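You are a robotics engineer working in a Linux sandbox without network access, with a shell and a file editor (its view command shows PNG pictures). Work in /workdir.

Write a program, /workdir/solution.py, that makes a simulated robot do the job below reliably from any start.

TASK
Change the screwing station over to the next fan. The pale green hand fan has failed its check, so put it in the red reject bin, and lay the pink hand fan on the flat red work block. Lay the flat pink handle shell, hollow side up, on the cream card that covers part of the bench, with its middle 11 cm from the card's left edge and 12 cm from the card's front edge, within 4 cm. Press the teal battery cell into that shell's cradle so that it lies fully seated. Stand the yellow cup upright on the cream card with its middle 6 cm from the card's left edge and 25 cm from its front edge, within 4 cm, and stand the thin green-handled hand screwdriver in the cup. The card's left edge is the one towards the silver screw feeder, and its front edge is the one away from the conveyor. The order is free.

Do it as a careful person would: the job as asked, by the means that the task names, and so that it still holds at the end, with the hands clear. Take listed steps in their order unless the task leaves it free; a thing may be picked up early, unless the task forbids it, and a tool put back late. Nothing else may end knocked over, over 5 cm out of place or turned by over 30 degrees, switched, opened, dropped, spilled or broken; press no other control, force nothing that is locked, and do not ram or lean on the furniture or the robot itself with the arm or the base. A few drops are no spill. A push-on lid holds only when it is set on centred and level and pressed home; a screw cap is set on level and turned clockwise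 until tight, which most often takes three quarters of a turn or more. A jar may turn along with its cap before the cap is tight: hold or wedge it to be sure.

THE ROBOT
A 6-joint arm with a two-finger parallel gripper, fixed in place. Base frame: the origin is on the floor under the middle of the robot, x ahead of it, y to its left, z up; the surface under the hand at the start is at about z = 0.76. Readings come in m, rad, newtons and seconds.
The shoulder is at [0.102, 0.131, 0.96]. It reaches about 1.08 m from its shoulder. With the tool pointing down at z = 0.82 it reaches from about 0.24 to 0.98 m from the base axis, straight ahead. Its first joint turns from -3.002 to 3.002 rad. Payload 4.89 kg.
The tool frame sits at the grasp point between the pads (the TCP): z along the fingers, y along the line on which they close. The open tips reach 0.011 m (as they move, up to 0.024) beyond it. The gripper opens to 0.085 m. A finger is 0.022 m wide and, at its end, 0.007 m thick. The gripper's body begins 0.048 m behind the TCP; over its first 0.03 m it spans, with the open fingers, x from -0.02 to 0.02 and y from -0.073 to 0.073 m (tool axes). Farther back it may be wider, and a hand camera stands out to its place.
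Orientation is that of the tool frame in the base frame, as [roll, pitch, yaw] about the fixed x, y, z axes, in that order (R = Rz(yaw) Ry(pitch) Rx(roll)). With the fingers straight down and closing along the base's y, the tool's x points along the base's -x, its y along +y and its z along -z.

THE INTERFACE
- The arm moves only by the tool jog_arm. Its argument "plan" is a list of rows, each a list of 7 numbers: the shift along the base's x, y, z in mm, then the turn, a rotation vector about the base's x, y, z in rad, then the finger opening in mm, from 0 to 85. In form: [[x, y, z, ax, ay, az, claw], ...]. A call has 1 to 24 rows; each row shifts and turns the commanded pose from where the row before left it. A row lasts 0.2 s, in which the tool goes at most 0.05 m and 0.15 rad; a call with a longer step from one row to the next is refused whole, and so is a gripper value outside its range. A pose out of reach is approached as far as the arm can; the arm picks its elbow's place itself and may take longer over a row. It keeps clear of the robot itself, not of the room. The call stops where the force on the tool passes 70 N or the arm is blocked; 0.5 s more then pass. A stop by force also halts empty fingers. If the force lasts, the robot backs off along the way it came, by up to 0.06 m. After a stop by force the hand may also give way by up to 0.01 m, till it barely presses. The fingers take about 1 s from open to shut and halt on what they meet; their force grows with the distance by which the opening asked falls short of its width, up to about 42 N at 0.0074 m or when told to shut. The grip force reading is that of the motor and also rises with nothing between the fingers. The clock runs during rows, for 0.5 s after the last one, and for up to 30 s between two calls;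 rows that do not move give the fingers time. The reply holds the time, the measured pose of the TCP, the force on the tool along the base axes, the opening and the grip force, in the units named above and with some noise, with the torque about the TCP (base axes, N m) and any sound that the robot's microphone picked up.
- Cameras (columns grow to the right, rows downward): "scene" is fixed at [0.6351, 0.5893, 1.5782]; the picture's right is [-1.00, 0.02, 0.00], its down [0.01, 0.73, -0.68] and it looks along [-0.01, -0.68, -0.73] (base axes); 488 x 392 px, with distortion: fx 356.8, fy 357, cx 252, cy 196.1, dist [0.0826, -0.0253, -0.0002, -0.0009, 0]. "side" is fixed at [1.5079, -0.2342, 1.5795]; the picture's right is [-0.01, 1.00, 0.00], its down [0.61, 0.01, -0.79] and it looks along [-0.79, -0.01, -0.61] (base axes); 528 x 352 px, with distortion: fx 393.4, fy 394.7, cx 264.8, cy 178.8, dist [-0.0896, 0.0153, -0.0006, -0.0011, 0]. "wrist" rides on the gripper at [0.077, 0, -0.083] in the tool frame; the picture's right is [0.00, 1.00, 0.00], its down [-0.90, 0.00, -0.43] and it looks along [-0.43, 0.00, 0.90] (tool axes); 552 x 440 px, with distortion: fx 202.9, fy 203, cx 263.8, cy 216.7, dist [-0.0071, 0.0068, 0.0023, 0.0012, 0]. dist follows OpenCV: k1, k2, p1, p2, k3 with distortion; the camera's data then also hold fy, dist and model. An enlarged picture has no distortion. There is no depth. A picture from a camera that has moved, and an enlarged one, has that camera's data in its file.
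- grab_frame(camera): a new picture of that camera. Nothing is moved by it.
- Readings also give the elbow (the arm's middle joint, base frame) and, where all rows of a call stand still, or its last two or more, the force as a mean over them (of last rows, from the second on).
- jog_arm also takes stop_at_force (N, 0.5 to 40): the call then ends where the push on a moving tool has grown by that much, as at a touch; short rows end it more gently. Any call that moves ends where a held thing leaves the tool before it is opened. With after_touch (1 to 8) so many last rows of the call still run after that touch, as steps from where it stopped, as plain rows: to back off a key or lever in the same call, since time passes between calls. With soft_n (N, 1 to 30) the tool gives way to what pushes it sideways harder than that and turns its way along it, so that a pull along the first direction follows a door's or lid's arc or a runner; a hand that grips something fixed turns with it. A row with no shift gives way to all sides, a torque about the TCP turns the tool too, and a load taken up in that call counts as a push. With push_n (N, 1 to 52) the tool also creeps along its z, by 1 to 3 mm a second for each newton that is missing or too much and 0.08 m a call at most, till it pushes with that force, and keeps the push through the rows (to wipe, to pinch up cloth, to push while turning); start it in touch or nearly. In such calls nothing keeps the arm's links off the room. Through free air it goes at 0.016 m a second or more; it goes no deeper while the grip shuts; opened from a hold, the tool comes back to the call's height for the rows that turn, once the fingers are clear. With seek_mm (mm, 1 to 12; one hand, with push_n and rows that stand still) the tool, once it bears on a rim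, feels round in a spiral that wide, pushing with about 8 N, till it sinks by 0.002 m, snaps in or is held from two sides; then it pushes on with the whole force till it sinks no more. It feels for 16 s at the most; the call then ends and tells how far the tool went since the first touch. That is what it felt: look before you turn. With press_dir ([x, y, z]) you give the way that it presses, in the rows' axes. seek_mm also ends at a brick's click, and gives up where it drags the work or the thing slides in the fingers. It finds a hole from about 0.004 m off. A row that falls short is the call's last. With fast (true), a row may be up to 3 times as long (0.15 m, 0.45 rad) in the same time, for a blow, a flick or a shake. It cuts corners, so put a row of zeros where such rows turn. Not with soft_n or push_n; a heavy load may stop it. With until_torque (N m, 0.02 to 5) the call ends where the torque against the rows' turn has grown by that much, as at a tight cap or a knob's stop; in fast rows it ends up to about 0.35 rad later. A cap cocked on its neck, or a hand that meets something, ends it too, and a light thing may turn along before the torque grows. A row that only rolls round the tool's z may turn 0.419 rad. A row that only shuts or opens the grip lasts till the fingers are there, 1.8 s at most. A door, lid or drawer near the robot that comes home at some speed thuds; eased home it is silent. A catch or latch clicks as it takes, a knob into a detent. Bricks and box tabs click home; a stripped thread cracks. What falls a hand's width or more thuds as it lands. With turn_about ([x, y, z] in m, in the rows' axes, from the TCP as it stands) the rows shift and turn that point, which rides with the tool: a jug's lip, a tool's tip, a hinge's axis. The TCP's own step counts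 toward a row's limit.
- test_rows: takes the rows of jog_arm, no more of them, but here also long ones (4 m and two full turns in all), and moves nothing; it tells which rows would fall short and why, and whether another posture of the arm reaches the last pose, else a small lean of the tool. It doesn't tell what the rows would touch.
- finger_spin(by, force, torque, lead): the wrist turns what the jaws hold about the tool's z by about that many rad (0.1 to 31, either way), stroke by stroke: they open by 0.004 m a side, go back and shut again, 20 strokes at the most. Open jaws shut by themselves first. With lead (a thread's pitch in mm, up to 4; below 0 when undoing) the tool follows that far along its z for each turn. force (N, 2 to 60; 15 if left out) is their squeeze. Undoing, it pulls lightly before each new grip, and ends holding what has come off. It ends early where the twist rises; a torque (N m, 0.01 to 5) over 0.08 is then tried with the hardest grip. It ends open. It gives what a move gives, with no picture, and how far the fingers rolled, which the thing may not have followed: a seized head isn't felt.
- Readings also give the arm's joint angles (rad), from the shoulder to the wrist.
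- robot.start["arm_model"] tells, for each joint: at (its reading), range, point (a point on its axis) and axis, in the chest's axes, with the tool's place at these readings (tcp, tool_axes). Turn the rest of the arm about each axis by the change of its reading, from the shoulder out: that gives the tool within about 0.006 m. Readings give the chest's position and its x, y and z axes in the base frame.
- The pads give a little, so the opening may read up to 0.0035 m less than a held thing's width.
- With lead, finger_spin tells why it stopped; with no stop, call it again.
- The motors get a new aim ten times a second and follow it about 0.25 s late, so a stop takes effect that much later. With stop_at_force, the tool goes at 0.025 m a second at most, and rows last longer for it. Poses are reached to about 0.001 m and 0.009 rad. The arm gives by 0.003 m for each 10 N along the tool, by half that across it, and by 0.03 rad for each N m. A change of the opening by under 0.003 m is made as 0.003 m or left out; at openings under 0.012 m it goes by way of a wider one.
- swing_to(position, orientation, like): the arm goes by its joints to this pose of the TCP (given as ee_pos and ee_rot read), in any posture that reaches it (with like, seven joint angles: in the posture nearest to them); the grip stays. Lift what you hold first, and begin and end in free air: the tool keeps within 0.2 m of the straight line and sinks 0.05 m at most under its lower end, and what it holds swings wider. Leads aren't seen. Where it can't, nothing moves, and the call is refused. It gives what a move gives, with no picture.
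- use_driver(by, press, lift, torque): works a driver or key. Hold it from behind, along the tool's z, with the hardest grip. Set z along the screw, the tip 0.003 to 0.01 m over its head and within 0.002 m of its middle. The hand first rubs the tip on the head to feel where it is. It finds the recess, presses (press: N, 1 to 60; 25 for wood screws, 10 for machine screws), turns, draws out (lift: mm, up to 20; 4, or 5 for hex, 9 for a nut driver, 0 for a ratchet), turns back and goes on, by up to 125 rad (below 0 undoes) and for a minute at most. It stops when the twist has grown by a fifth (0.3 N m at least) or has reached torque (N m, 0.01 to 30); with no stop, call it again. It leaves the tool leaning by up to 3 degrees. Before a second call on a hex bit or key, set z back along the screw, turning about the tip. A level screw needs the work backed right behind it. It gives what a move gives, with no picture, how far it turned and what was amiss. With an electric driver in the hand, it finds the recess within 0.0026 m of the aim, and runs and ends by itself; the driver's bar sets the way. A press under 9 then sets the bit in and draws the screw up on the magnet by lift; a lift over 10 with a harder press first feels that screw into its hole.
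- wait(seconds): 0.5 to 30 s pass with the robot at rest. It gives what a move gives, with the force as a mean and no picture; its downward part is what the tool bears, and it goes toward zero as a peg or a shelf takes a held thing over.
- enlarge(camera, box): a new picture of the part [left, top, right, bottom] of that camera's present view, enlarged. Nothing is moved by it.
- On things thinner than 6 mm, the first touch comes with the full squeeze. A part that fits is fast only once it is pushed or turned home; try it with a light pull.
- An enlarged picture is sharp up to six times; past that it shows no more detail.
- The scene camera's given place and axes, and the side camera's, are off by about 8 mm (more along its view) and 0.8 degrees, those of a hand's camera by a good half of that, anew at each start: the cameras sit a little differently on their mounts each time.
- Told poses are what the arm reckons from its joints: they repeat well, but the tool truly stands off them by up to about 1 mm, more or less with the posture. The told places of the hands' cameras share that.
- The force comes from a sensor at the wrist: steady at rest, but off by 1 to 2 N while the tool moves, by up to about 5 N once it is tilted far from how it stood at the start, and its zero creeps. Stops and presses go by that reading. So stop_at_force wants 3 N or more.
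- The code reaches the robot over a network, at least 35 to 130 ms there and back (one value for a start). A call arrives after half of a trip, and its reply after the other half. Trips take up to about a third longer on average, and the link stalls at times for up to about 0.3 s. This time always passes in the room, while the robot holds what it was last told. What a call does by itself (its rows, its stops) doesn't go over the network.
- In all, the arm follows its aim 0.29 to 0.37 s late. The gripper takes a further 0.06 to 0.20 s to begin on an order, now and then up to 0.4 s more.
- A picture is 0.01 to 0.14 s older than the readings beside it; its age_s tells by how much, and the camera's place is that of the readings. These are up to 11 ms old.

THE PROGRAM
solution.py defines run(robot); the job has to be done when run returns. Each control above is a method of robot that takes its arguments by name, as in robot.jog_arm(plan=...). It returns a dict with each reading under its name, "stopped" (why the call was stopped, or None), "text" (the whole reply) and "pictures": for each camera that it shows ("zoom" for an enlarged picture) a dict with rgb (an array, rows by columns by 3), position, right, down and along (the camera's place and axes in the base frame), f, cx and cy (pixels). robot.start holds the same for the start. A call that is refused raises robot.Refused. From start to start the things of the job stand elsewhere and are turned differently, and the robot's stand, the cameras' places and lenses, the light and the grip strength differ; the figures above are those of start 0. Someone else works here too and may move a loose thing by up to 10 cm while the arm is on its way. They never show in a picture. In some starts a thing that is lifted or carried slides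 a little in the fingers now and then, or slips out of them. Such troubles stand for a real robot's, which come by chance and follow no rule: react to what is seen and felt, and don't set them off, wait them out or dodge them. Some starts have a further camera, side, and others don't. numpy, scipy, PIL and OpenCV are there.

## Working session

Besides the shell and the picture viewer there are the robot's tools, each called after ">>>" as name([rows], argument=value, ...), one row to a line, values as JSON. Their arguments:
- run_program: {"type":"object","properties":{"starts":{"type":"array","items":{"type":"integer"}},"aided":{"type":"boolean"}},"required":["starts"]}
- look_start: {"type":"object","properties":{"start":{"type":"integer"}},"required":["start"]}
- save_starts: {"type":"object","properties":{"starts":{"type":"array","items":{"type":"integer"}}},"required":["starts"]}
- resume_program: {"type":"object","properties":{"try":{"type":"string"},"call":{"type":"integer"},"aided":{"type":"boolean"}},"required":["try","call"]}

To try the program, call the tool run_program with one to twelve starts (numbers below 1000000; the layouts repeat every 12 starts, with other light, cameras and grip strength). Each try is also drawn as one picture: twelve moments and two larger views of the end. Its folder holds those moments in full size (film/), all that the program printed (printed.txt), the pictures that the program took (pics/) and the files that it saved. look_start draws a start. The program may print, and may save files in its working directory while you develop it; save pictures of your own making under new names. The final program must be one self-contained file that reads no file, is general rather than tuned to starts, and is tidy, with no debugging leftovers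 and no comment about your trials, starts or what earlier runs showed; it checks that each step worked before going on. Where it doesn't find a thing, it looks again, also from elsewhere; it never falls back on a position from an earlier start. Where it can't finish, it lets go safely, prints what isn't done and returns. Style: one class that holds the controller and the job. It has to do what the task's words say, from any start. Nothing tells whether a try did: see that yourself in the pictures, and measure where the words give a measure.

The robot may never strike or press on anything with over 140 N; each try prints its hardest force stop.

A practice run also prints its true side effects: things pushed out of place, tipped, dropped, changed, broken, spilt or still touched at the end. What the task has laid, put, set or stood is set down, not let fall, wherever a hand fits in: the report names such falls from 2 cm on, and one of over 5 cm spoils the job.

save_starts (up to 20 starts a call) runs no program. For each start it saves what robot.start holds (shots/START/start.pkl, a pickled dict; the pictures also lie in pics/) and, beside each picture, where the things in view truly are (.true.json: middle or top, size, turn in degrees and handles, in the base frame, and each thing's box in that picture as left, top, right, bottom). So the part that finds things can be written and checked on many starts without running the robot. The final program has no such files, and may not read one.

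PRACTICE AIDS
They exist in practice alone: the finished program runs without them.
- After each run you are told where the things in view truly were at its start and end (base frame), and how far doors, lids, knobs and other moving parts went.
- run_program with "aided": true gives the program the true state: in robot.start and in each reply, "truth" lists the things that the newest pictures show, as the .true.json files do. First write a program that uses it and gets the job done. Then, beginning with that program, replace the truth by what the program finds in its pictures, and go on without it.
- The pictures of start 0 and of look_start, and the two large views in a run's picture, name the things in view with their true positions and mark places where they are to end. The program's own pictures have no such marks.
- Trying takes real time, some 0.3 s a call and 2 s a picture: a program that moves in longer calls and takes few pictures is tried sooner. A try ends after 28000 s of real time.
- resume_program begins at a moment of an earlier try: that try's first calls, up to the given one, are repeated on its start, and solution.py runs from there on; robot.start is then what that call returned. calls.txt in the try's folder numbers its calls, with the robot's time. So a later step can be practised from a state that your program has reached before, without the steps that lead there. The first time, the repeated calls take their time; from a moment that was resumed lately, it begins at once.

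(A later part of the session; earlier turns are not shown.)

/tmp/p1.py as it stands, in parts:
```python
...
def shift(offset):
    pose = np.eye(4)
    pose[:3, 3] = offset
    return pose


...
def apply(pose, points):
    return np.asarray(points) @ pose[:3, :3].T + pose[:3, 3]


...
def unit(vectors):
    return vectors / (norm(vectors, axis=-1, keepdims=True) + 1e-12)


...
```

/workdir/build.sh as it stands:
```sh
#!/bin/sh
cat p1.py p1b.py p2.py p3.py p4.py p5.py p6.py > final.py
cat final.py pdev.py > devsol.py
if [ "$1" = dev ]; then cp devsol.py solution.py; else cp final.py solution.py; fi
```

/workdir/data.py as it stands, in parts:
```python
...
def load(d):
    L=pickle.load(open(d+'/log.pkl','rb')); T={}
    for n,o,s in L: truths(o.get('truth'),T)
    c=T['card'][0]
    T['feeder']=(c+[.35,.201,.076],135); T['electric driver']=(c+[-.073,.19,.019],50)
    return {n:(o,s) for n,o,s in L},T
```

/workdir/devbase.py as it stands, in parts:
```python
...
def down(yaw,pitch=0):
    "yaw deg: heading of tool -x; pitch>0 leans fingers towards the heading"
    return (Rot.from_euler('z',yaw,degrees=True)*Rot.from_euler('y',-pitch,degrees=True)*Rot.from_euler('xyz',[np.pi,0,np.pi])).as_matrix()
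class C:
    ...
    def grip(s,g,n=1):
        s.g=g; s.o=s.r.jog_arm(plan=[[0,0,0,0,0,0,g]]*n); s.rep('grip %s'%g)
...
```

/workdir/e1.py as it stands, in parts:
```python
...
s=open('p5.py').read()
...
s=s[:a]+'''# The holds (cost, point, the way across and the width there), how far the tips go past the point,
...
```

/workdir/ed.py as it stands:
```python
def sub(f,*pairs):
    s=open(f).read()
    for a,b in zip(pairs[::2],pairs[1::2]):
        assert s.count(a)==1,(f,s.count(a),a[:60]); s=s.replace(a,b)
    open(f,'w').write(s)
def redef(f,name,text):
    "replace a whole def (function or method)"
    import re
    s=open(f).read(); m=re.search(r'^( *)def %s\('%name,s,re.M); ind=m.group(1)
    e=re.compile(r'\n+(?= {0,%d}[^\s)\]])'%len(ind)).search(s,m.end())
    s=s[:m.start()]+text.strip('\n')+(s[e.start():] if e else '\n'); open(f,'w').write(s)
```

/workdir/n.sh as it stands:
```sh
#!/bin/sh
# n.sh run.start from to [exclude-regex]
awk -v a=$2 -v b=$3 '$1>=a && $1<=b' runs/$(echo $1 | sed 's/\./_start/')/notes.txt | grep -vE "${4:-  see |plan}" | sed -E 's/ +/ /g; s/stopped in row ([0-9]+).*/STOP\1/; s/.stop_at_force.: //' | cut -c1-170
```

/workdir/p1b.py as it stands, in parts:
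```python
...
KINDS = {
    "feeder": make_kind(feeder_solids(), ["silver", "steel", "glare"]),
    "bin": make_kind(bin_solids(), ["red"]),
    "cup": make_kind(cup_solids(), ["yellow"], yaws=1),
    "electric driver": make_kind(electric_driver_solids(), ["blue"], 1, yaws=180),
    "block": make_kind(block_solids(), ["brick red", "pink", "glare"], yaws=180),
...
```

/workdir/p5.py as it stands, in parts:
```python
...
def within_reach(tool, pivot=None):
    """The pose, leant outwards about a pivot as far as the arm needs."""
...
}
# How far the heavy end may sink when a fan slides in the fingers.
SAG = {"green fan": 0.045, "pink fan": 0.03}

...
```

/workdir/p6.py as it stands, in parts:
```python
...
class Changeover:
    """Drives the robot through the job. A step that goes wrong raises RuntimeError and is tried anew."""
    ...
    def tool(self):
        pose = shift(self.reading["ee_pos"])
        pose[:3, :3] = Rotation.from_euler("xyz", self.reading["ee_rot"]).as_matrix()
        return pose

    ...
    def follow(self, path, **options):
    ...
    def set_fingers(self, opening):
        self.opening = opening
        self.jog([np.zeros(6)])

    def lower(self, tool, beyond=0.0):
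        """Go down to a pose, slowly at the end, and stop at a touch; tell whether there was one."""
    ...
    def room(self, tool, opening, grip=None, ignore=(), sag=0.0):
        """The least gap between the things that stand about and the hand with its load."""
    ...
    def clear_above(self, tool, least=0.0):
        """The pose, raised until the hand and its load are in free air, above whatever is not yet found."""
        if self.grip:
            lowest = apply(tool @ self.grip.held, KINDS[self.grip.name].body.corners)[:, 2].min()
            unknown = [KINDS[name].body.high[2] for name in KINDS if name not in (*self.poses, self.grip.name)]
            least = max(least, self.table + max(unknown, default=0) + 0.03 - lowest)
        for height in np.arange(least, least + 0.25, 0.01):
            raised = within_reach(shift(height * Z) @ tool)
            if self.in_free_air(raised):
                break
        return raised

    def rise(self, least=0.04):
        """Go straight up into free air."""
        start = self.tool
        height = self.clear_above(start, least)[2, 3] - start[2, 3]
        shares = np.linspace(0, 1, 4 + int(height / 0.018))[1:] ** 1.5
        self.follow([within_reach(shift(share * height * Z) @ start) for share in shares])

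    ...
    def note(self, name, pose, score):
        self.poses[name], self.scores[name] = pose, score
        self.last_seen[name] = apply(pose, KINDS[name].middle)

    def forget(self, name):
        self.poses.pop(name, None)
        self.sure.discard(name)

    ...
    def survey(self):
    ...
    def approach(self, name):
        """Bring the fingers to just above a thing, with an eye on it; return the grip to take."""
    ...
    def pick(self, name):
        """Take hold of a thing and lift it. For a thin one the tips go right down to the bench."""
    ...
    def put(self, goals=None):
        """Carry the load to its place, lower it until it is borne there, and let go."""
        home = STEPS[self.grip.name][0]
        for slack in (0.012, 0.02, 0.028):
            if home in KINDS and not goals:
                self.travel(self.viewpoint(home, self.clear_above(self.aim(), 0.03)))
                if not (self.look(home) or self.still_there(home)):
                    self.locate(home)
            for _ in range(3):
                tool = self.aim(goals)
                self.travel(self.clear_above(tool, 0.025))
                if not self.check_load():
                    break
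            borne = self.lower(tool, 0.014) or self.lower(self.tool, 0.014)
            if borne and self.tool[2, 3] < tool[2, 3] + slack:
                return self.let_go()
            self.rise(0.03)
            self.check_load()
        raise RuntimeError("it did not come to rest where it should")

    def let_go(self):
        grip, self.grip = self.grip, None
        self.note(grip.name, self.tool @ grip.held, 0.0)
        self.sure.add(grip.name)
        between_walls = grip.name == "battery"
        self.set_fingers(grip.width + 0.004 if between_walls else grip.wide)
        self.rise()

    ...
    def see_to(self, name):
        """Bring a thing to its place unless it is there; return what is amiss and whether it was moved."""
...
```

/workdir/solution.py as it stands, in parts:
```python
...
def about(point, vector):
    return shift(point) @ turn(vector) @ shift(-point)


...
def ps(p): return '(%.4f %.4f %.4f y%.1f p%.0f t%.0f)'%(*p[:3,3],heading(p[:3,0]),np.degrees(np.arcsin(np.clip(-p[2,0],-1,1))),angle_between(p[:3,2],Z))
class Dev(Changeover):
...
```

```bash
cd /workdir && ./n.sh 014.82 58 92 "  see |plan" ; cat rl.py; cat rp.py; ./n.sh 017.87 100 135 "  see |plan"
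```

```text
 58 116.9 jog 1 [0.6773, -0.5436, 0.8256] F [-0.3, -0.3, 0.1] g 38.0 0.038 0.1 
 59 116.9 still pink fan True
 60 119.1 jog 7 {4.5} [0.6781, -0.5433, 0.7965] F [0.1, 0.2, 0.2] g 38.0 0.038 0.0 
 61 120.4 jog 1 [0.6778, -0.5434, 0.7959] F [-0.4, -0.8, 0.2] g 12.0 0.024 25.2 
 62 121.9 jog 4 [0.6777, -0.5432, 0.8264] F [0.0, -0.5, -1.6] g 12.0 0.024 24.4 
 62 121.9 put
 63 126.5 jog 19 [0.8752, -0.2956, 0.9457] F [0.2, -0.9, -1.2] g 12.0 0.024 24.6 
 64 126.5 SEE block True (0.8479 -0.2830 0.7609 y47.4 p-0 t0) 0.95 d1.2
 65 129.1 jog 6 [0.8297, -0.2561, 0.9511] F [0.1, -0.4, -1.6] g 12.0 0.024 24.5 
 66 129.1 load pink fan False [0. 0. 0.] 0.0 0.78 0.83
 67 134.4 jog 21 {4.5} [0.83, -0.2553, 0.8472] F [0.1, -0.3, -1.4] g 12.0 0.024 25.1 STOP5
 68 136.7 jog 8 [0.8295, -0.2551, 0.948] F [0.1, -0.4, -2.3] g 12.0 0.024 25.1 
 69 136.7 load pink fan False [0. 0. 0.] 0.0 0.84 0.89
 70 138.9 jog 6 [0.8742, -0.2966, 0.9459] F [-0.4, -0.2, -1.2] g 12.0 0.024 24.5 
 71 138.9 SEE block True (0.8478 -0.2829 0.7609 y47.4 p-0 t0) 0.95 d0.1
 72 141.4 jog 6 [0.8298, -0.2551, 0.951] F [0.1, -0.6, -1.2] g 12.0 0.024 24.5 
 73 141.4 load pink fan False [0. 0. 0.] 0.0 0.85 0.90
 74 146.7 jog 21 {4.5} [0.8294, -0.2554, 0.8466] F [-0.6, -0.6, -1.6] g 12.0 0.024 25.0 STOP5
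 75 149.0 jog 8 [0.8294, -0.2551, 0.9467] F [0.3, -0.8, -1.8] g 12.0 0.024 24.2 
 76 149.0 load pink fan False [0. 0. 0.] 0.0 0.87 0.92
 77 151.2 jog 6 [0.8746, -0.2963, 0.9458] F [-0.3, 0.2, -1.6] g 12.0 0.024 25.5 
 78 151.2 SEE block True (0.8480 -0.2829 0.7609 y47.5 p-0 t0) 0.94 d0.2
 79 153.6 jog 6 [0.8296, -0.2551, 0.9517] F [0.2, -1.2, -1.3] g 12.0 0.024 24.5 
 80 153.6 load pink fan False [0. 0. 0.] 0.0 0.83 0.89
 81 158.7 jog 21 {4.5} [0.8298, -0.2554, 0.8559] F [0.2, -0.1, -2.1] g 12.0 0.024 24.8 STOP5
 82 160.7 jog 7 [0.8297, -0.2553, 0.9459] F [0.1, -0.9, -2.3] g 12.0 0.024 24.9 
 83 160.7 load pink fan False [0. 0. 0.] 0.0 0.83 0.90
 83 160.7 TROUBLE it did not come to rest where it should
 84 162.6 jog 5 [0.8298, -0.2553, 0.9864] F [-0.1, -0.7, -2.0] g 12.0 0.024 24.9 
 84 162.6 put
 85 167.4 jog 20 [0.6784, -0.5438, 0.8282] F [-0.2, 1.1, 2.9] g 12.0 0.024 24.7 
 86 167.4 load pink fan False [0. 0. 0.] 0.0 0.91 0.95
 87 170.4 jog 21 {4.5} [0.6785, -0.5425, 0.7987] F [0.2, -0.1, 0.8] g 12.0 0.024 24.6 STOP11
 87 170.4 let_go
 88 171.6 jog 1 [0.6785, -0.5428, 0.7987] F [0.1, -0.5, -0.5] g 38.0 0.0385 0.0 
 89 173.3 jog 5 [0.6782, -0.5423, 0.8381] F [0.2, 0.1, -0.5] g 38.0 0.0385 0.0 
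 89 173.3 locate pink fan
 90 175.6 jog 8 [0.6794, -0.5961, 0.9644] F [0.0, 0.2, 0.1] g 85.0 0.0853 0.1 
 91 175.6 SEE pink fan True (0.6845 -0.5557 0.7642 y-59.8 p-3 t3) 0.97 d2.8
 91 175.6 is_done pink fan False
 91 175.6 pick pink fan
 92 178.4 jog 7 [0.6772, -0.5432, 0.8666] F [-0.2, -0.7, -0.3] g 85.0 0.0853 0.1 
"rl.py run:n,.. : check_load"
from rp import *
ims=[]
for r,n in cases(sys.argv[1:]):
    J,v=job(r,n); g=J.grip; kind=KINDS[g.name]; h=g.held
    m=mask_of(v,kind,np.zeros_like(v.hidden),kind.length*pixels_per_metre(v,v.tool[:3,3]))
    res=J.check_load(); d=g.held@inv(h); print(r,n,g.name,res,(1000*d[:3,3]).round(1),round(np.degrees(np.arctan2(d[0,2],d[0,0])),1),getattr(J,'dbg',''))
    im=v.rgb[...,::-1]//2; im[m]=(0,200,200); im[m&v.masks[kind.colours[0]]]=(200,0,200); im[v.hidden]=im[v.hidden]//2+np.uint8([70,30,0]); raw=bgr(v,'%s:%d'%(r[9:],n))
    draw(raw,v,placed(v.tool@h,kind.body.solids),(0,0,255)); draw(raw,v,placed(v.tool@g.held,kind.body.solids)); ims+=[raw,im]
mont(ims,'v/a.png',4 if len(ims)<17 else 6,.6 if len(ims)<17 else .45)
"offline: job(run,n) -> a Changeover with the state at picture n, and that picture's view"
import pickle,copy,sys,functools
exec(''.join(open(f).read() for f in ['p1.py','p1b.py','p2.py','p3.py','p4.py','p5.py','p6.py']))
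from mont import mont
@functools.lru_cache(2)
def data(run):
    L=pickle.load(open(f'runs/{run}/log.pkl','rb'))
    for _,_,o in L:
        for p in (o.get('pictures') or {}).values():
            if p['rgb'].ndim<3: p['rgb']=cv2.imdecode(p['rgb'],1)[...,::-1]
    return L,pickle.load(open(f'runs/{run}/snap.pkl','rb'))
def job(run,n):
    L,S=data(run); f=lambda **a:L[n][2]
    J=Changeover(SimpleNamespace(start=L[0][2],grab_frame=f,enlarge=f))
    s=copy.deepcopy(S[n]); J.what=s.pop('what'); vars(J).update(s)
    P=L[n][2]['pictures']; p=list(P.values())[0]; P['wrist']=P['zoom']=p
    return J,J.picture()
def draw(im,view,solids,col=(0,255,255)):
    a,b,t,n=outline(view,solids,np.zeros_like(view.hidden)); P=project(view,np.vstack(solids)); q=P[a]*(1-t)+P[b]*t
    for p in q: cv2.circle(im,tuple(np.int32(p*8)),5,col,-1,cv2.LINE_AA,3)
def bgr(v,t=''):
    im=v.rgb[...,::-1].copy(); cv2.putText(im,str(t),(5,25),0,.8,(0,255,255),2); return im
def ps(p): return 'None' if p is None else '(%.4f %.4f %.4f y%.1f p%.0f t%.0f)'%(*p[:3,3],heading(p[:3,0]),np.degrees(np.arcsin(np.clip(-p[2,0],-1,1))),angle_between(p[:3,2],Z))
def cases(args):
    for a in args:
        r,ns=a.split(':'); r=r if '_' in r else r.replace('.','_start')
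        for n in ns.split(','): yield r,int(n)
if __name__=='__main__':
    mont([bgr(job(r,n)[1],'%s:%d'%(r[9:],n)) for r,n in cases(sys.argv[3:])],'v/a.png',int(sys.argv[1]),float(sys.argv[2]))
100 190.2 load pink fan False [ 0. -0. 0.] 0.0 0.70 0.80
101 191.7 jog 21 {4.5} [0.6495, -0.4274, 0.8204] F [0.5, -0.2, -1.5] g 12.0 0.0244 21.9 STOP3
101 191.7 held pink fan [0.655, -0.44, 0.783] -59.0 6 [-13.7 -1.4 37.4] 
102 193.2 jog 4 [0.6495, -0.4272, 0.8508] F [0.5, 0.1, -2.1] g 12.0 0.0244 22.0 
102 193.2 held pink fan [0.655, -0.44, 0.813] -59.0 6 [-13.9 -1.5 37.8] 
103 193.2 load pink fan True [-2.3 -0. 13.4] 21.6 0.55 0.80
104 196.1 jog 8 [0.6455, -0.4215, 0.8364] F [0.3, -1.2, -1.0] g 12.0 0.0244 21.8 
104 196.1 held pink fan [0.657, -0.445, 0.807] -60.0 24 [-13.4 -1.7 37. ] 
105 196.1 load pink fan False [0. 0. 0.] -0.0 0.75 0.78
106 197.7 jog 21 {4.5} [0.6454, -0.4205, 0.8301] F [-0.2, -0.7, -1.5] g 12.0 0.0244 21.8 STOP4
106 197.7 held pink fan [0.657, -0.443, 0.8] -59.0 22 [-12.6 -1.1 37.2] 
106 197.7 let_go
107 199.0 jog 1 [0.6455, -0.4205, 0.8305] F [0.3, -0.6, 0.2] g 38.0 0.0377 0.1 
107 199.0 truth pink fan [0.663, -0.443, 0.783] -58.0 7 MOVED 18
108 200.7 jog 5 [0.6453, -0.4204, 0.8705] F [0.0, -1.2, -0.4] g 38.0 0.0377 0.0 
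108 200.7 locate pink fan
109 203.5 jog 10 [0.6493, -0.4797, 0.9635] F [-0.2, 0.1, -0.3] g 85.0 0.0853 0.1 
110 203.5 SEE pink fan True (0.6627 -0.4456 0.7631 y-58.5 p-3 t3) 0.66 d24.9
110 203.5 is_done pink fan False
110 203.5 pick pink fan
111 206.6 jog 7 [0.6552, -0.4322, 0.8651] F [0.0, 0.0, 0.5] g 85.0 0.0853 0.0 
112 206.6 SEE pink fan True (0.6624 -0.4440 0.7631 y-57.1 p-3 t3) 0.66 d1.5
113 209.9 jog 5 [0.6547, -0.4314, 0.8253] F [0.0, -0.7, 0.2] g 38.0 0.0384 0.0 
114 210.9 jog 1 [0.6547, -0.4314, 0.825] F [0.2, -0.5, 0.2] g 38.0 0.0384 0.1 
115 210.9 still pink fan True
116 213.2 jog 7 {4.5} [0.6543, -0.4312, 0.7945] F [0.2, -0.3, 0.0] g 38.0 0.0384 0.1 
117 214.6 jog 1 [0.6543, -0.4315, 0.7959] F [0.3, -0.2, 2.7] g 12.0 0.0239 21.6 
117 214.6 truth pink fan [0.662, -0.443, 0.785] -57.0 5 
118 216.2 jog 4 [0.6537, -0.4308, 0.8243] F [-0.2, -0.3, -1.8] g 12.0 0.0239 21.4 
118 216.2 held pink fan [0.662, -0.443, 0.814] -57.0 5 [-14.8 0.5 10.2] 
118 216.2 put
119 221.1 jog 20 [0.8827, -0.2327, 1.0054] F [-0.1, -0.6, -1.7] g 12.0 0.0239 22.0 
119 221.1 held pink fan [0.893, -0.242, 0.995] -43.0 6 [-13.8 0.3 10.5] 
120 221.1 SEE block True (0.8122 -0.1782 0.7598 y47.2 p-0 t0) 0.99 d0.2
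121 224.4 jog 10 [0.7941, -0.1499, 0.9506] F [0.2, -0.7, -0.9] g 12.0 0.0239 21.7 
121 224.4 held pink fan [0.805, -0.159, 0.94] -43.0 5 [-14.2 0.7 10.6] 
122 224.4 load pink fan False [0. 0. 0.] 0.0 0.87 0.89
123 231.9 jog 21 {4.5} [0.7948, -0.1509, 0.8255] F [-0.1, -0.4, 0.9] g 12.0 0.0239 21.9 STOP13
123 231.9 held pink fan [0.805, -0.161, 0.815] -43.0 5 [-14.3 -0.4 10.5] 
123 231.9 let_go
124 233.0 jog 1 [0.7947, -0.1509, 0.8256] F [-0.6, -0.8, 0.2] g 38.0 0.0384 0.1 
124 233.0 truth pink fan [0.806, -0.159, 0.812] -39.0 10 
125 234.7 jog 5 [0.7949, -0.1511, 0.8653] F [0.0, -0.4, -0.9] g 38.0 0.0384 0.1 
125 234.7 locate pink fan
126 236.9 jog 7 [0.8112, -0.2011, 0.9632] F [0.5, -0.5, 0.1] g 85.0 0.0853 0.1 
127 236.9 SEE pink fan True (0.8006 -0.1628 0.7898 y-49.6 p-0 t0) 0.61 d6.4
127 236.9 is_done pink fan True
127 236.9 locate shell
128 241.4 jog 14 [0.4722, -0.2322, 0.9175] F [0.5, 0.1, 0.0] g 85.0 0.0853 0.0 
129 241.4 SEE shell True (0.4703 -0.2351 0.7598 y-86.5 p-0 t0) 0.97 d3.4
129 241.4 is_done shell False
129 241.4 pick shell
130 245.5 jog 11 [0.4707, -0.2351, 0.8551] F [0.1, -0.7, 0.3] g 85.0 0.0853 0.0 
131 245.5 SEE shell True (0.4706 -0.2343 0.7598 y-86.7 p-0 t0) 0.98 d0.8
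132 249.3 jog 5 [0.4703, -0.2342, 0.8136] F [0.5, 0.0, -0.3] g 54.0 0.0545 0.0 
133 250.3 jog 1 [0.4702, -0.2342, 0.8138] F [0.6, 0.0, 0.4] g 54.0 0.0545 0.0 
134 250.3 still shell True
135 252.6 jog 7 {4.5} [0.4712, -0.2346, 0.7841] F [-0.3, -0.3, 0.5] g 54.0 0.0545 0.0 
```

```bash
cd /workdir && export OMP_NUM_THREADS=1 && cat > com.py <<'E'
import pickle,sys,glob,numpy as np,re
from scipy.spatial.transform import Rotation as R
for d in sorted(glob.glob('runs/014_*'))+['runs/017_start87']:
    L=pickle.load(open(d+'/log.pkl','rb')); N=open(d+'/notes.txt').read().split('\n')
    for nm in ('green fan','pink fan'):
        a=[int(l.split()[0]) for l in N if 'pick '+nm in l][0]; b=[int(l.split()[0]) for l in N if 'let_go' in l and int(l.split()[0])>a][0]
        out=[]
        for i in range(a,b):
            k,_,o=L[i]
            if k=='jog_arm':
                M=R.from_euler('xyz',o['ee_rot']).as_matrix(); t=np.array(o['ft_torque'])@M
                out.append('%s%d,%d'%('*' if o['grip_force']>5 else '',1000*t[0],1000*t[1]))
        print(d[-2:],nm[0],' '.join(out))
E
python3 com.py
```

```text
72 g -63,6 -56,-29 -34,-50 -12,-99 *-49,6 *-106,5 *23,-37 *-37,34
72 p 33,21 48,-75 2,-58 72,35 *35,-36 *-54,83 *46,79 *41,150
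73 g -14,-56 -63,-49 -49,-35 -91,-36 *-98,-28 *-27,-85 *16,-128 *-17,-170
73 p -5,8 -28,100 -40,45 -8,89 *75,12 *-41,139 *11,85 *-47,154
74 g -34,-78 -33,-92 -10,-85 0,-42 *-53,-135 *-48,-148 *113,-120 *-8,-66 *-34,-77
74 p -8,30 -32,86 -24,55 34,93 *111,47 *18,82 *-46,96 *-32,83
75 g -21,-35 -49,-6 34,-64 -21,-20 *-64,-19 *-44,-98 *-56,-97 *15,-89
75 p -29,28 -38,22 -68,86 25,52 *95,74 *-49,75 *-136,73 *39,86
76 g 99,-27 49,-20 21,-35 20,49 *-8,105 *-6,-49 *85,-187 *-36,-94
76 p 32,-50 -75,-13 -73,-71 -23,-74 *58,1 *-34,72 *-62,-37 *33,36
77 g 24,84 -81,-49 -46,-56 -24,6 *-7,56 *-25,-162 *-78,41 *-27,18 *-57,0
77 p 45,-89 38,-58 30,-28 43,-31 *118,-54 *28,30 *74,66 *124,61
78 g -7,35 40,-41 -51,-78 -46,-14 -17,98 *-44,105 *-35,77 *0,59 *111,5 *83,26
78 p -68,86 -83,17 -96,55 -52,25 *33,-14 *-97,-16 *-50,18 *-67,60
79 g 14,28 -42,13 -28,0 -14,42 *-6,-7 *-41,-57 *80,-19 *56,43
79 p 3,49 -2,22 19,-11 58,37 *99,-7 *50,32 *-11,134 *-19,112
80 g -77,-63 14,70 21,49 0,14 *-155,42 *-98,-70 *20,-3 *51,-153 *0,0
80 p -11,-19 46,-17 11,19 27,-41 *181,-132 *-14,-33 *-25,-57 *36,-33
81 g -63,-21 -49,20 -35,-7 35,-34 *21,-20 *-47,-106 *-31,-32 *-22,-35 *-71,-47
81 p 5,-8 22,2 21,-69 49,-39 *144,-37 *-58,-2 *24,100 *-30,55
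82 g 0,56 70,28 70,28 -35,35 *48,92 *55,170 *-41,121 *-7,80 *-9,89
82 p -57,33 -18,47 -73,59 35,0 *36,71 *-37,130 *-92,165 *-48,125 *-53,104 *-40,132 *-44,54 *-91,137 *-151,86 *-83,159 *-16,55 *-144,226 *-3,98 *-98,173 *-83,145 *-8,-247
83 g 24,49 60,99 60,113 22,63 *-27,70 *-36,7 *-12,-46 *-28,12 *-13,-77 *-60,-37
83 p -44,-4 2,-22 46,-17 -36,0 *88,-26 *-12,75 *13,28 *13,14
87 g -7,-106 -20,-77 -7,-7 -42,-70 *-13,-70 *-56,-99 *4,-60 *43,-122 *0,-145
87 p 0,36 -89,120 -23,55 20,96 *27,-5 *8,41 -105,11 -92,-77 -13,2 -56,-43 -9,57 -26,65 48,-10 -33,38 71,75 -8,-5 *60,-45 *-62,148 *-20,-7 *-86,53 *-27,-15 *-71,25 *-61,-51 *-61,124 *-50,19 *-14,13 *14,0 *-85,25 *40,44 *-55,-16 *-36,33 *-61,-93 *13,76 *-98,71 *-108,87 *15,112 *26,73 *-57,229
```

```bash
cd /workdir && export OMP_NUM_THREADS=1 && mkdir -p bak017 && cp p1.py p1b.py p2.py p3.py p4.py p5.py p6.py bak017/ && cat px1.py px2.py px3.py px4.py fake.py && python3 - <<'E'
from ed import *
sub('p5.py','''# How far the heavy end may sink when a fan slides in the fingers.
SAG = {"green fan": 0.045, "pink fan": 0.03}''','''# How far the heavy end may sink when a fan swings down in the fingers.
SAG = {"green fan": 0.12, "pink fan": 0.12}''')
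sub('p6.py','''            lowest = apply(tool @ self.grip.held, KINDS[self.grip.name].body.corners)[:, 2].min()
''','''            corners = apply(tool @ self.grip.held, KINDS[self.grip.name].body.corners)
            lowest = corners[:, 2].min() - SAG.get(self.grip.name, 0)
''','''            if borne and self.tool[2, 3] < tool[2, 3] + slack:
''','''            if self.grip.name in SAG and self.tool[2, 3] > tool[2, 3] + 0.012:
                self.lay_flat(tool)
                slack = 0.032
            if borne and self.tool[2, 3] < tool[2, 3] + slack:
''','''    def let_go(self):''','''    def lay_flat(self, tool):
        """With a head that hangs and has touched first: set it where it belongs, swing the handle down."""
        length, ahead = SAG[self.grip.name], unit((tool @ self.grip.held)[:3, 0] * [1, 1, 0])
        height = self.tool[2, 3] + 0.006 - tool[2, 3]
        angles = np.linspace(np.arcsin(min(height / length, 0.95)), 0, 14)
        arc = [within_reach(shift(length * (1 - cosine) * ahead + height * share * Z) @ tool)
               for cosine, share in zip(np.cos(angles), np.sin(angles) / np.sin(angles[0]))]
        if not self.follow([shift(0.006 * Z) @ self.tool, arc[0]], stop_at_force=4.5):
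            self.follow(arc[1:], stop_at_force=11)

    def let_go(self):''')
E
```

```text
HOLDS["battery"]=(HOLDS["battery"][0][-1:],*HOLDS["battery"][1:])
def _run(s):
    s.survey()
    for n in ('battery',): print(n,s.see_to(n))
Dev.run=_run
def _run(s):
    s.survey()
    b=s.poses['bin'][:3,3]
    if b[0]<.8: mk=lambda lie:[(0,lowered("green fan",turn(yaw*Z)@turn(28*Y)@lie,KINDS["green fan"].middle,np.array([.003,0,.004]))) for yaw in(0,180)]
    elif b[1]>.2: mk=lambda lie:[(abs(r)*-.1,lowered("green fan",turn(r*X)@turn(yaw*Z)@turn(40*Y)@lie,(.089,0,.02),np.array([.003+.06*np.cos(np.radians(yaw)),.001*r,.004]))) for yaw in(0,180) for r in(-25,0,25)]
    else: mk=lambda lie:[(0,turn(yaw*Z)@lowered("green fan",turn(53*Y)@lie,(.089,0,.02),np.array([.034,0,.004]))) for yaw in(90,-90)]
    STEPS['green fan']=('bin',mk)
    s.locate('green fan'); s.pick('green fan'); s.put(); s.go_over(b,.3); s.picture()
Dev.run=_run
def _run(s):
    s.survey(); s.locate('bin')
    B=s.poses['bin']; c=B[:3,3]; out=unit(c*[1,1,0])
    side=-np.sign(B[:3,1]@out)
    G=frame(np.r_[1.04*out[:2],c[2]],np.cross(-side*out,Z),Z)
    L=min((frame([0,side*.0715,.125],k*X,-Z) for k in(1,-1)),key=lambda l:abs(posture_of(B@l)[1]))
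    s.opening=.03; t=within_reach(B@L); s.travel(within_reach(shift(.06*Z)@t)); s.lower(t); s.set_fingers(0.)
    s.follow(straight_path(s.tool,within_reach(G@L),.01)); s.set_fingers(.03); s.forget('bin'); s.rise(.1)
    s.locate('bin'); print(s.see_to('green fan'))
Dev.run=_run
CAP=620
import zlib
def _follow(s,path,**o):
    g=s.grip
    if not hasattr(s,'left'): s.left=dict(DROPS); s.rng=np.random.default_rng(zlib.crc32(s.robot.start['pictures']['wrist']['rgb'].tobytes()))
    if g and not o and s.left.get(g.name) and norm((path[-1]-s.tool)[:2,3])>.1:
        low=[i for i,p in enumerate(path[:-2]) if apply(p@g.held,KINDS[g.name].body.corners)[:,2].min()<s.table+.085]
        near=[i for i in low if s.room(shift((s.table-apply(path[i]@g.held,KINDS[g.name].body.corners)[:,2].min())*Z)@path[i],g.width,g)<.025]
        if low:
            s.left[g.name]-=1; k=s.rng.choice(near or low); rows=[]
            for i,(a,b) in enumerate(zip([s.tool,*path],path[:k+3])):
                st=1000*(b[:3,3]-a[:3,3]); sp=Rotation.from_matrix(b[:3,:3]@a[:3,:3].T).as_rotvec(); n=1+int(max(norm(st)/49,norm(sp)/.147))
                rows+=[[*map(float,np.r_[st,sp]/n),1000*float(s.opening if i<k else min(.085,g.width+.012))]]*n
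            for i in range(0,len(rows),24): s.reading=s.robot.jog_arm(plan=rows[i:i+24])
            s.robot.note('DROP',g.name,ps(path[k]@g.held)); s.jog([np.zeros(6)]*6)
    return Changeover.follow(s,path,**o)
Dev.follow=_follow
DROPS={'pink fan':1,'shell':1,'battery':2,'cup':1,'screwdriver':1}
"smoke test: ideal arm, flat-shaded pictures"
from devsol import *
import json,glob,sys
from data import truths
COL={'feeder':(140,145,162),'bin':(150,40,45),'cup':(200,170,50),'electric driver':(30,130,170),'block':(180,100,85),'green fan':(170,210,200),'pink fan':(220,180,195),'battery':(30,150,150),'screwdriver':(30,140,90),'shell':(220,180,195)}
class Fake:
    class Refused(Exception): pass
    def __init__(s,n):
        s.start=o=pickle.load(open(f'shots/{n}/start.pkl','rb')); T={}
        for f in glob.glob(f'shots/{n}/pics/*.true.json'):
            j=json.load(open(f)); truths(j if isinstance(j,list) else j['things'],T)
        c=T['card'][0]; T['feeder']=(c+[.35,.201,.076],135); T['electric driver']=(c+[-.073,.19,.019],50); T.setdefault('block',(c+[.233,.375,0],-132))
        s.P={k:shift([*T[k][0][:2],.79 if k=='green fan' else .76])@turn(T[k][1]*Z)@KINDS[k].rests[k=='pink fan'] for k in KINDS}
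        s.B=shift([*c[:2],.76])@turn(-45*Z); s.tool=shift(o['ee_pos']); s.tool[:3,:3]=Rotation.from_euler('xyz',o['ee_rot']).as_matrix(); s.w=.085; s.held=None; s.t=0; s.job=None
    def jog_arm(s,plan,stop_at_force=None,push_n=None):
        stop=None; assert 1<=len(plan)<=24
        for r in plan:
            assert norm(r[:3])<=50 and norm(r[3:6])<=.15 and 0<=r[6]<=85,r
            t=s.tool.copy(); t[:3,3]+=np.array(r[:3])/1000; t[:3,:3]=Rotation.from_rotvec(r[3:6]).as_matrix()@t[:3,:3]; s.tool=t; s.t+=.2; w=r[6]/1000
            if s.held and w>s.w: 
                k=s.held[0]; s.held=None
                if k=='green fan': s.P[k]=shift([*s.P[k][:2,3],.764])@turn(heading(s.P[k][:3,0])*Z)@KINDS[k].rests[1]
                if k=='screwdriver': s.P[k]=s.P[k]@about(np.array([.0775,0,.0045]),-8*Y)
            if not s.held:
                for k in HOLDS:
                    if w<HOLDS[k][0][0][3]<s.w and min(norm(apply(s.P[k],[h[1] for h in HOLDS[k][0]])-t[:3,3],axis=1))<.025: s.held=(k,inv(t)@s.P[k]); w=HOLDS[k][0][0][3]
                s.w=w
            if s.held:
                k=s.held[0]; s.P[k]=t@s.held[1]; gap=apply(s.P[k],KINDS[k].body.corners)[:,2].min()-.76-{'green fan':.004,'pink fan':.03,'battery':.002,'screwdriver':.004}.get(k,0)
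            else: gap=t[2,3]-tip_length(s.w)-.76-.02*(s.w<.01 and norm((t-s.P['battery'])[:2,3])<.02)
            for o in s.P:
                if not(s.held and o==s.held[0]) and not stop_at_force and norm(r[:2])>3:
                    c=min([clearance(hand_body(round(1000*s.w)),t,KINDS[o].body,s.P[o])]+([clearance(KINDS[k].body,s.P[k],KINDS[o].body,s.P[o])] if s.held else []))
                    if c<.012: print('CLOSE',o,s.held and s.held[0],round(c,3),t[:3,3].round(3))
            if stop_at_force and gap<0: stop='stopped: force'; s.tool[2,3]-=gap; break
        return dict(time_s=s.t,ee_pos=s.tool[:3,3].round(4).tolist(),ee_rot=Rotation.from_matrix(s.tool[:3,:3]).as_euler('xyz').tolist(),wrist_force=[0,0,0],ft_torque=[0,0,0],grip_width=s.w,grip_force=0,stopped=stop)
    def enlarge(s,camera,box): return {'pictures':{'zoom':s.draw(box)}}
    def grab_frame(s,camera): return {'pictures':{'wrist':s.draw([0,0,552,440])}}
    def draw(s,b):
        k=min(552/(b[2]-b[0]),440/(b[3]-b[1])); c=s.tool@CAMERA
        p=dict(rgb=np.zeros((440,552,3),np.uint8),position=c[:3,3],right=c[:3,0],down=c[:3,1],along=c[:3,2],f=203*k,cx=276+(264-(b[0]+b[2])/2)*k,cy=220+(217-(b[1]+b[3])/2)*k)
        v=make_view(p); im=p['rgb']; im[:]=(60,78,80)
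        def flat(x,y,col):
            X_,Y_=np.linspace(*x,6),np.linspace(*y,14)
            im[silhouette(v,[q for i in range(5) for j in range(13) for q in [apply(s.B,box(X_[i:i+2],Y_[j:j+2],[0]))] if apply(v.inverse,q)[:,2].min()>.01])]=col
        flat((-.55,-.2),(-1,1.4),(40,40,42)); flat((.26,.45),(-1,1.4),(25,90,60)); flat((-.2,.23),(-.36,.22),(190,190,190))
        for k in sorted(s.P,key=lambda k:(bool(s.held) and k==s.held[0],['block','bin','shell','battery','electric driver','feeder','cup','screwdriver','green fan','pink fan'].index(k))):
            if k=='screwdriver': im[silhouette(v,placed(s.P[k],KINDS[k].body.solids))]=150
            im[silhouette(v,placed(s.P[k],KINDS[k].shown))]=COL[k]
        im[silhouette(v,placed(s.tool,hand_solids(s.w)[:-1]))]=25
        return p
if __name__=='__main__':
    for n in sys.argv[1].split(','):
        p=run(Fake(n),False); open('o%s.txt'%n,'w').write('\n'.join(p.lines)); print(n,p.lines[-1],[l for l in p.lines if 'marks' in l])
```

```bash
cd /workdir && export OMP_NUM_THREADS=1 && python3 - <<'E'
from ed import *
redef('p6.py','lay_flat','''
    def lay_flat(self, tool):
        """With a head that hangs and has touched first: set it where it belongs, swing the handle down."""
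        height = self.tool[2, 3] + 0.006 - tool[2, 3]
        length, ahead = max(height, 0.125), unit((tool @ self.grip.held)[:3, 0] * [1, 1, 0])
        arc = [within_reach(shift(length * ((1 - np.cos(angle)) * ahead + np.sin(angle) * Z)) @ tool)
               for angle in np.linspace(np.arcsin(height / length), 0, 14)]
        if not self.follow([shift(0.006 * Z) @ self.tool, arc[0]], stop_at_force=4.5):
            self.follow(arc[1:], stop_at_force=11)
''')
E
cat > px5.py <<'E'
def _pick(s,name):
    first=name not in s.staged; s.staged.add(name); mode=s.mode
    if not first: return Changeover.pick(s,name)
    g=s.approach(name); P=apply(g.origin,[-.014,0,.02]); axis=unit(np.cross(Z,g.origin[:3,0]))
    if mode==0: t=shift((.0265 if name=='pink fan' else .0195)*Z)@g.tool
    else: t=about(P,-mode*axis)@g.tool
    s.robot.note('STAGE',mode,ps(t),round(s.room(t,g.wide),3))
    s.follow([shift(.1*Z)@g.tool,shift(.1*Z)@t,shift(.03*Z)@t]); s.lower(t); s.set_fingers(g.shut); s.grip=g; s.forget(name)
    s.follow([within_reach(shift(h*Z)@t) for h in np.linspace(0,.16,9)[1:]]); s.follow([within_reach(shift(.16*Z)@g.tool)]); s.rise(0.01)
Dev.pick=_pick
def _run(s):
    s.survey(); s.staged=set()
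    s.mode=MODES[int(s.robot.start['pictures']['wrist']['f']*10)%len(MODES)]
    for n in ('green fan','pink fan'): print(n,s.mode,s.see_to(n))
Dev.run=_run
MODES=[0,25,0,45]
E
./build.sh dev && python3 fake.py 0 && cat px5.py >> solution.py
```

```text
0 161  180.4 end cpu 41 [' 22   28.4 table 0.76 marks (0.6371 -0.4526 0.7600 y-45.0 p-0 t0) (0.7644 -0.5092 0.7600 y-45.0 p-0 t0) [0.43133515 0.57982761]']
```

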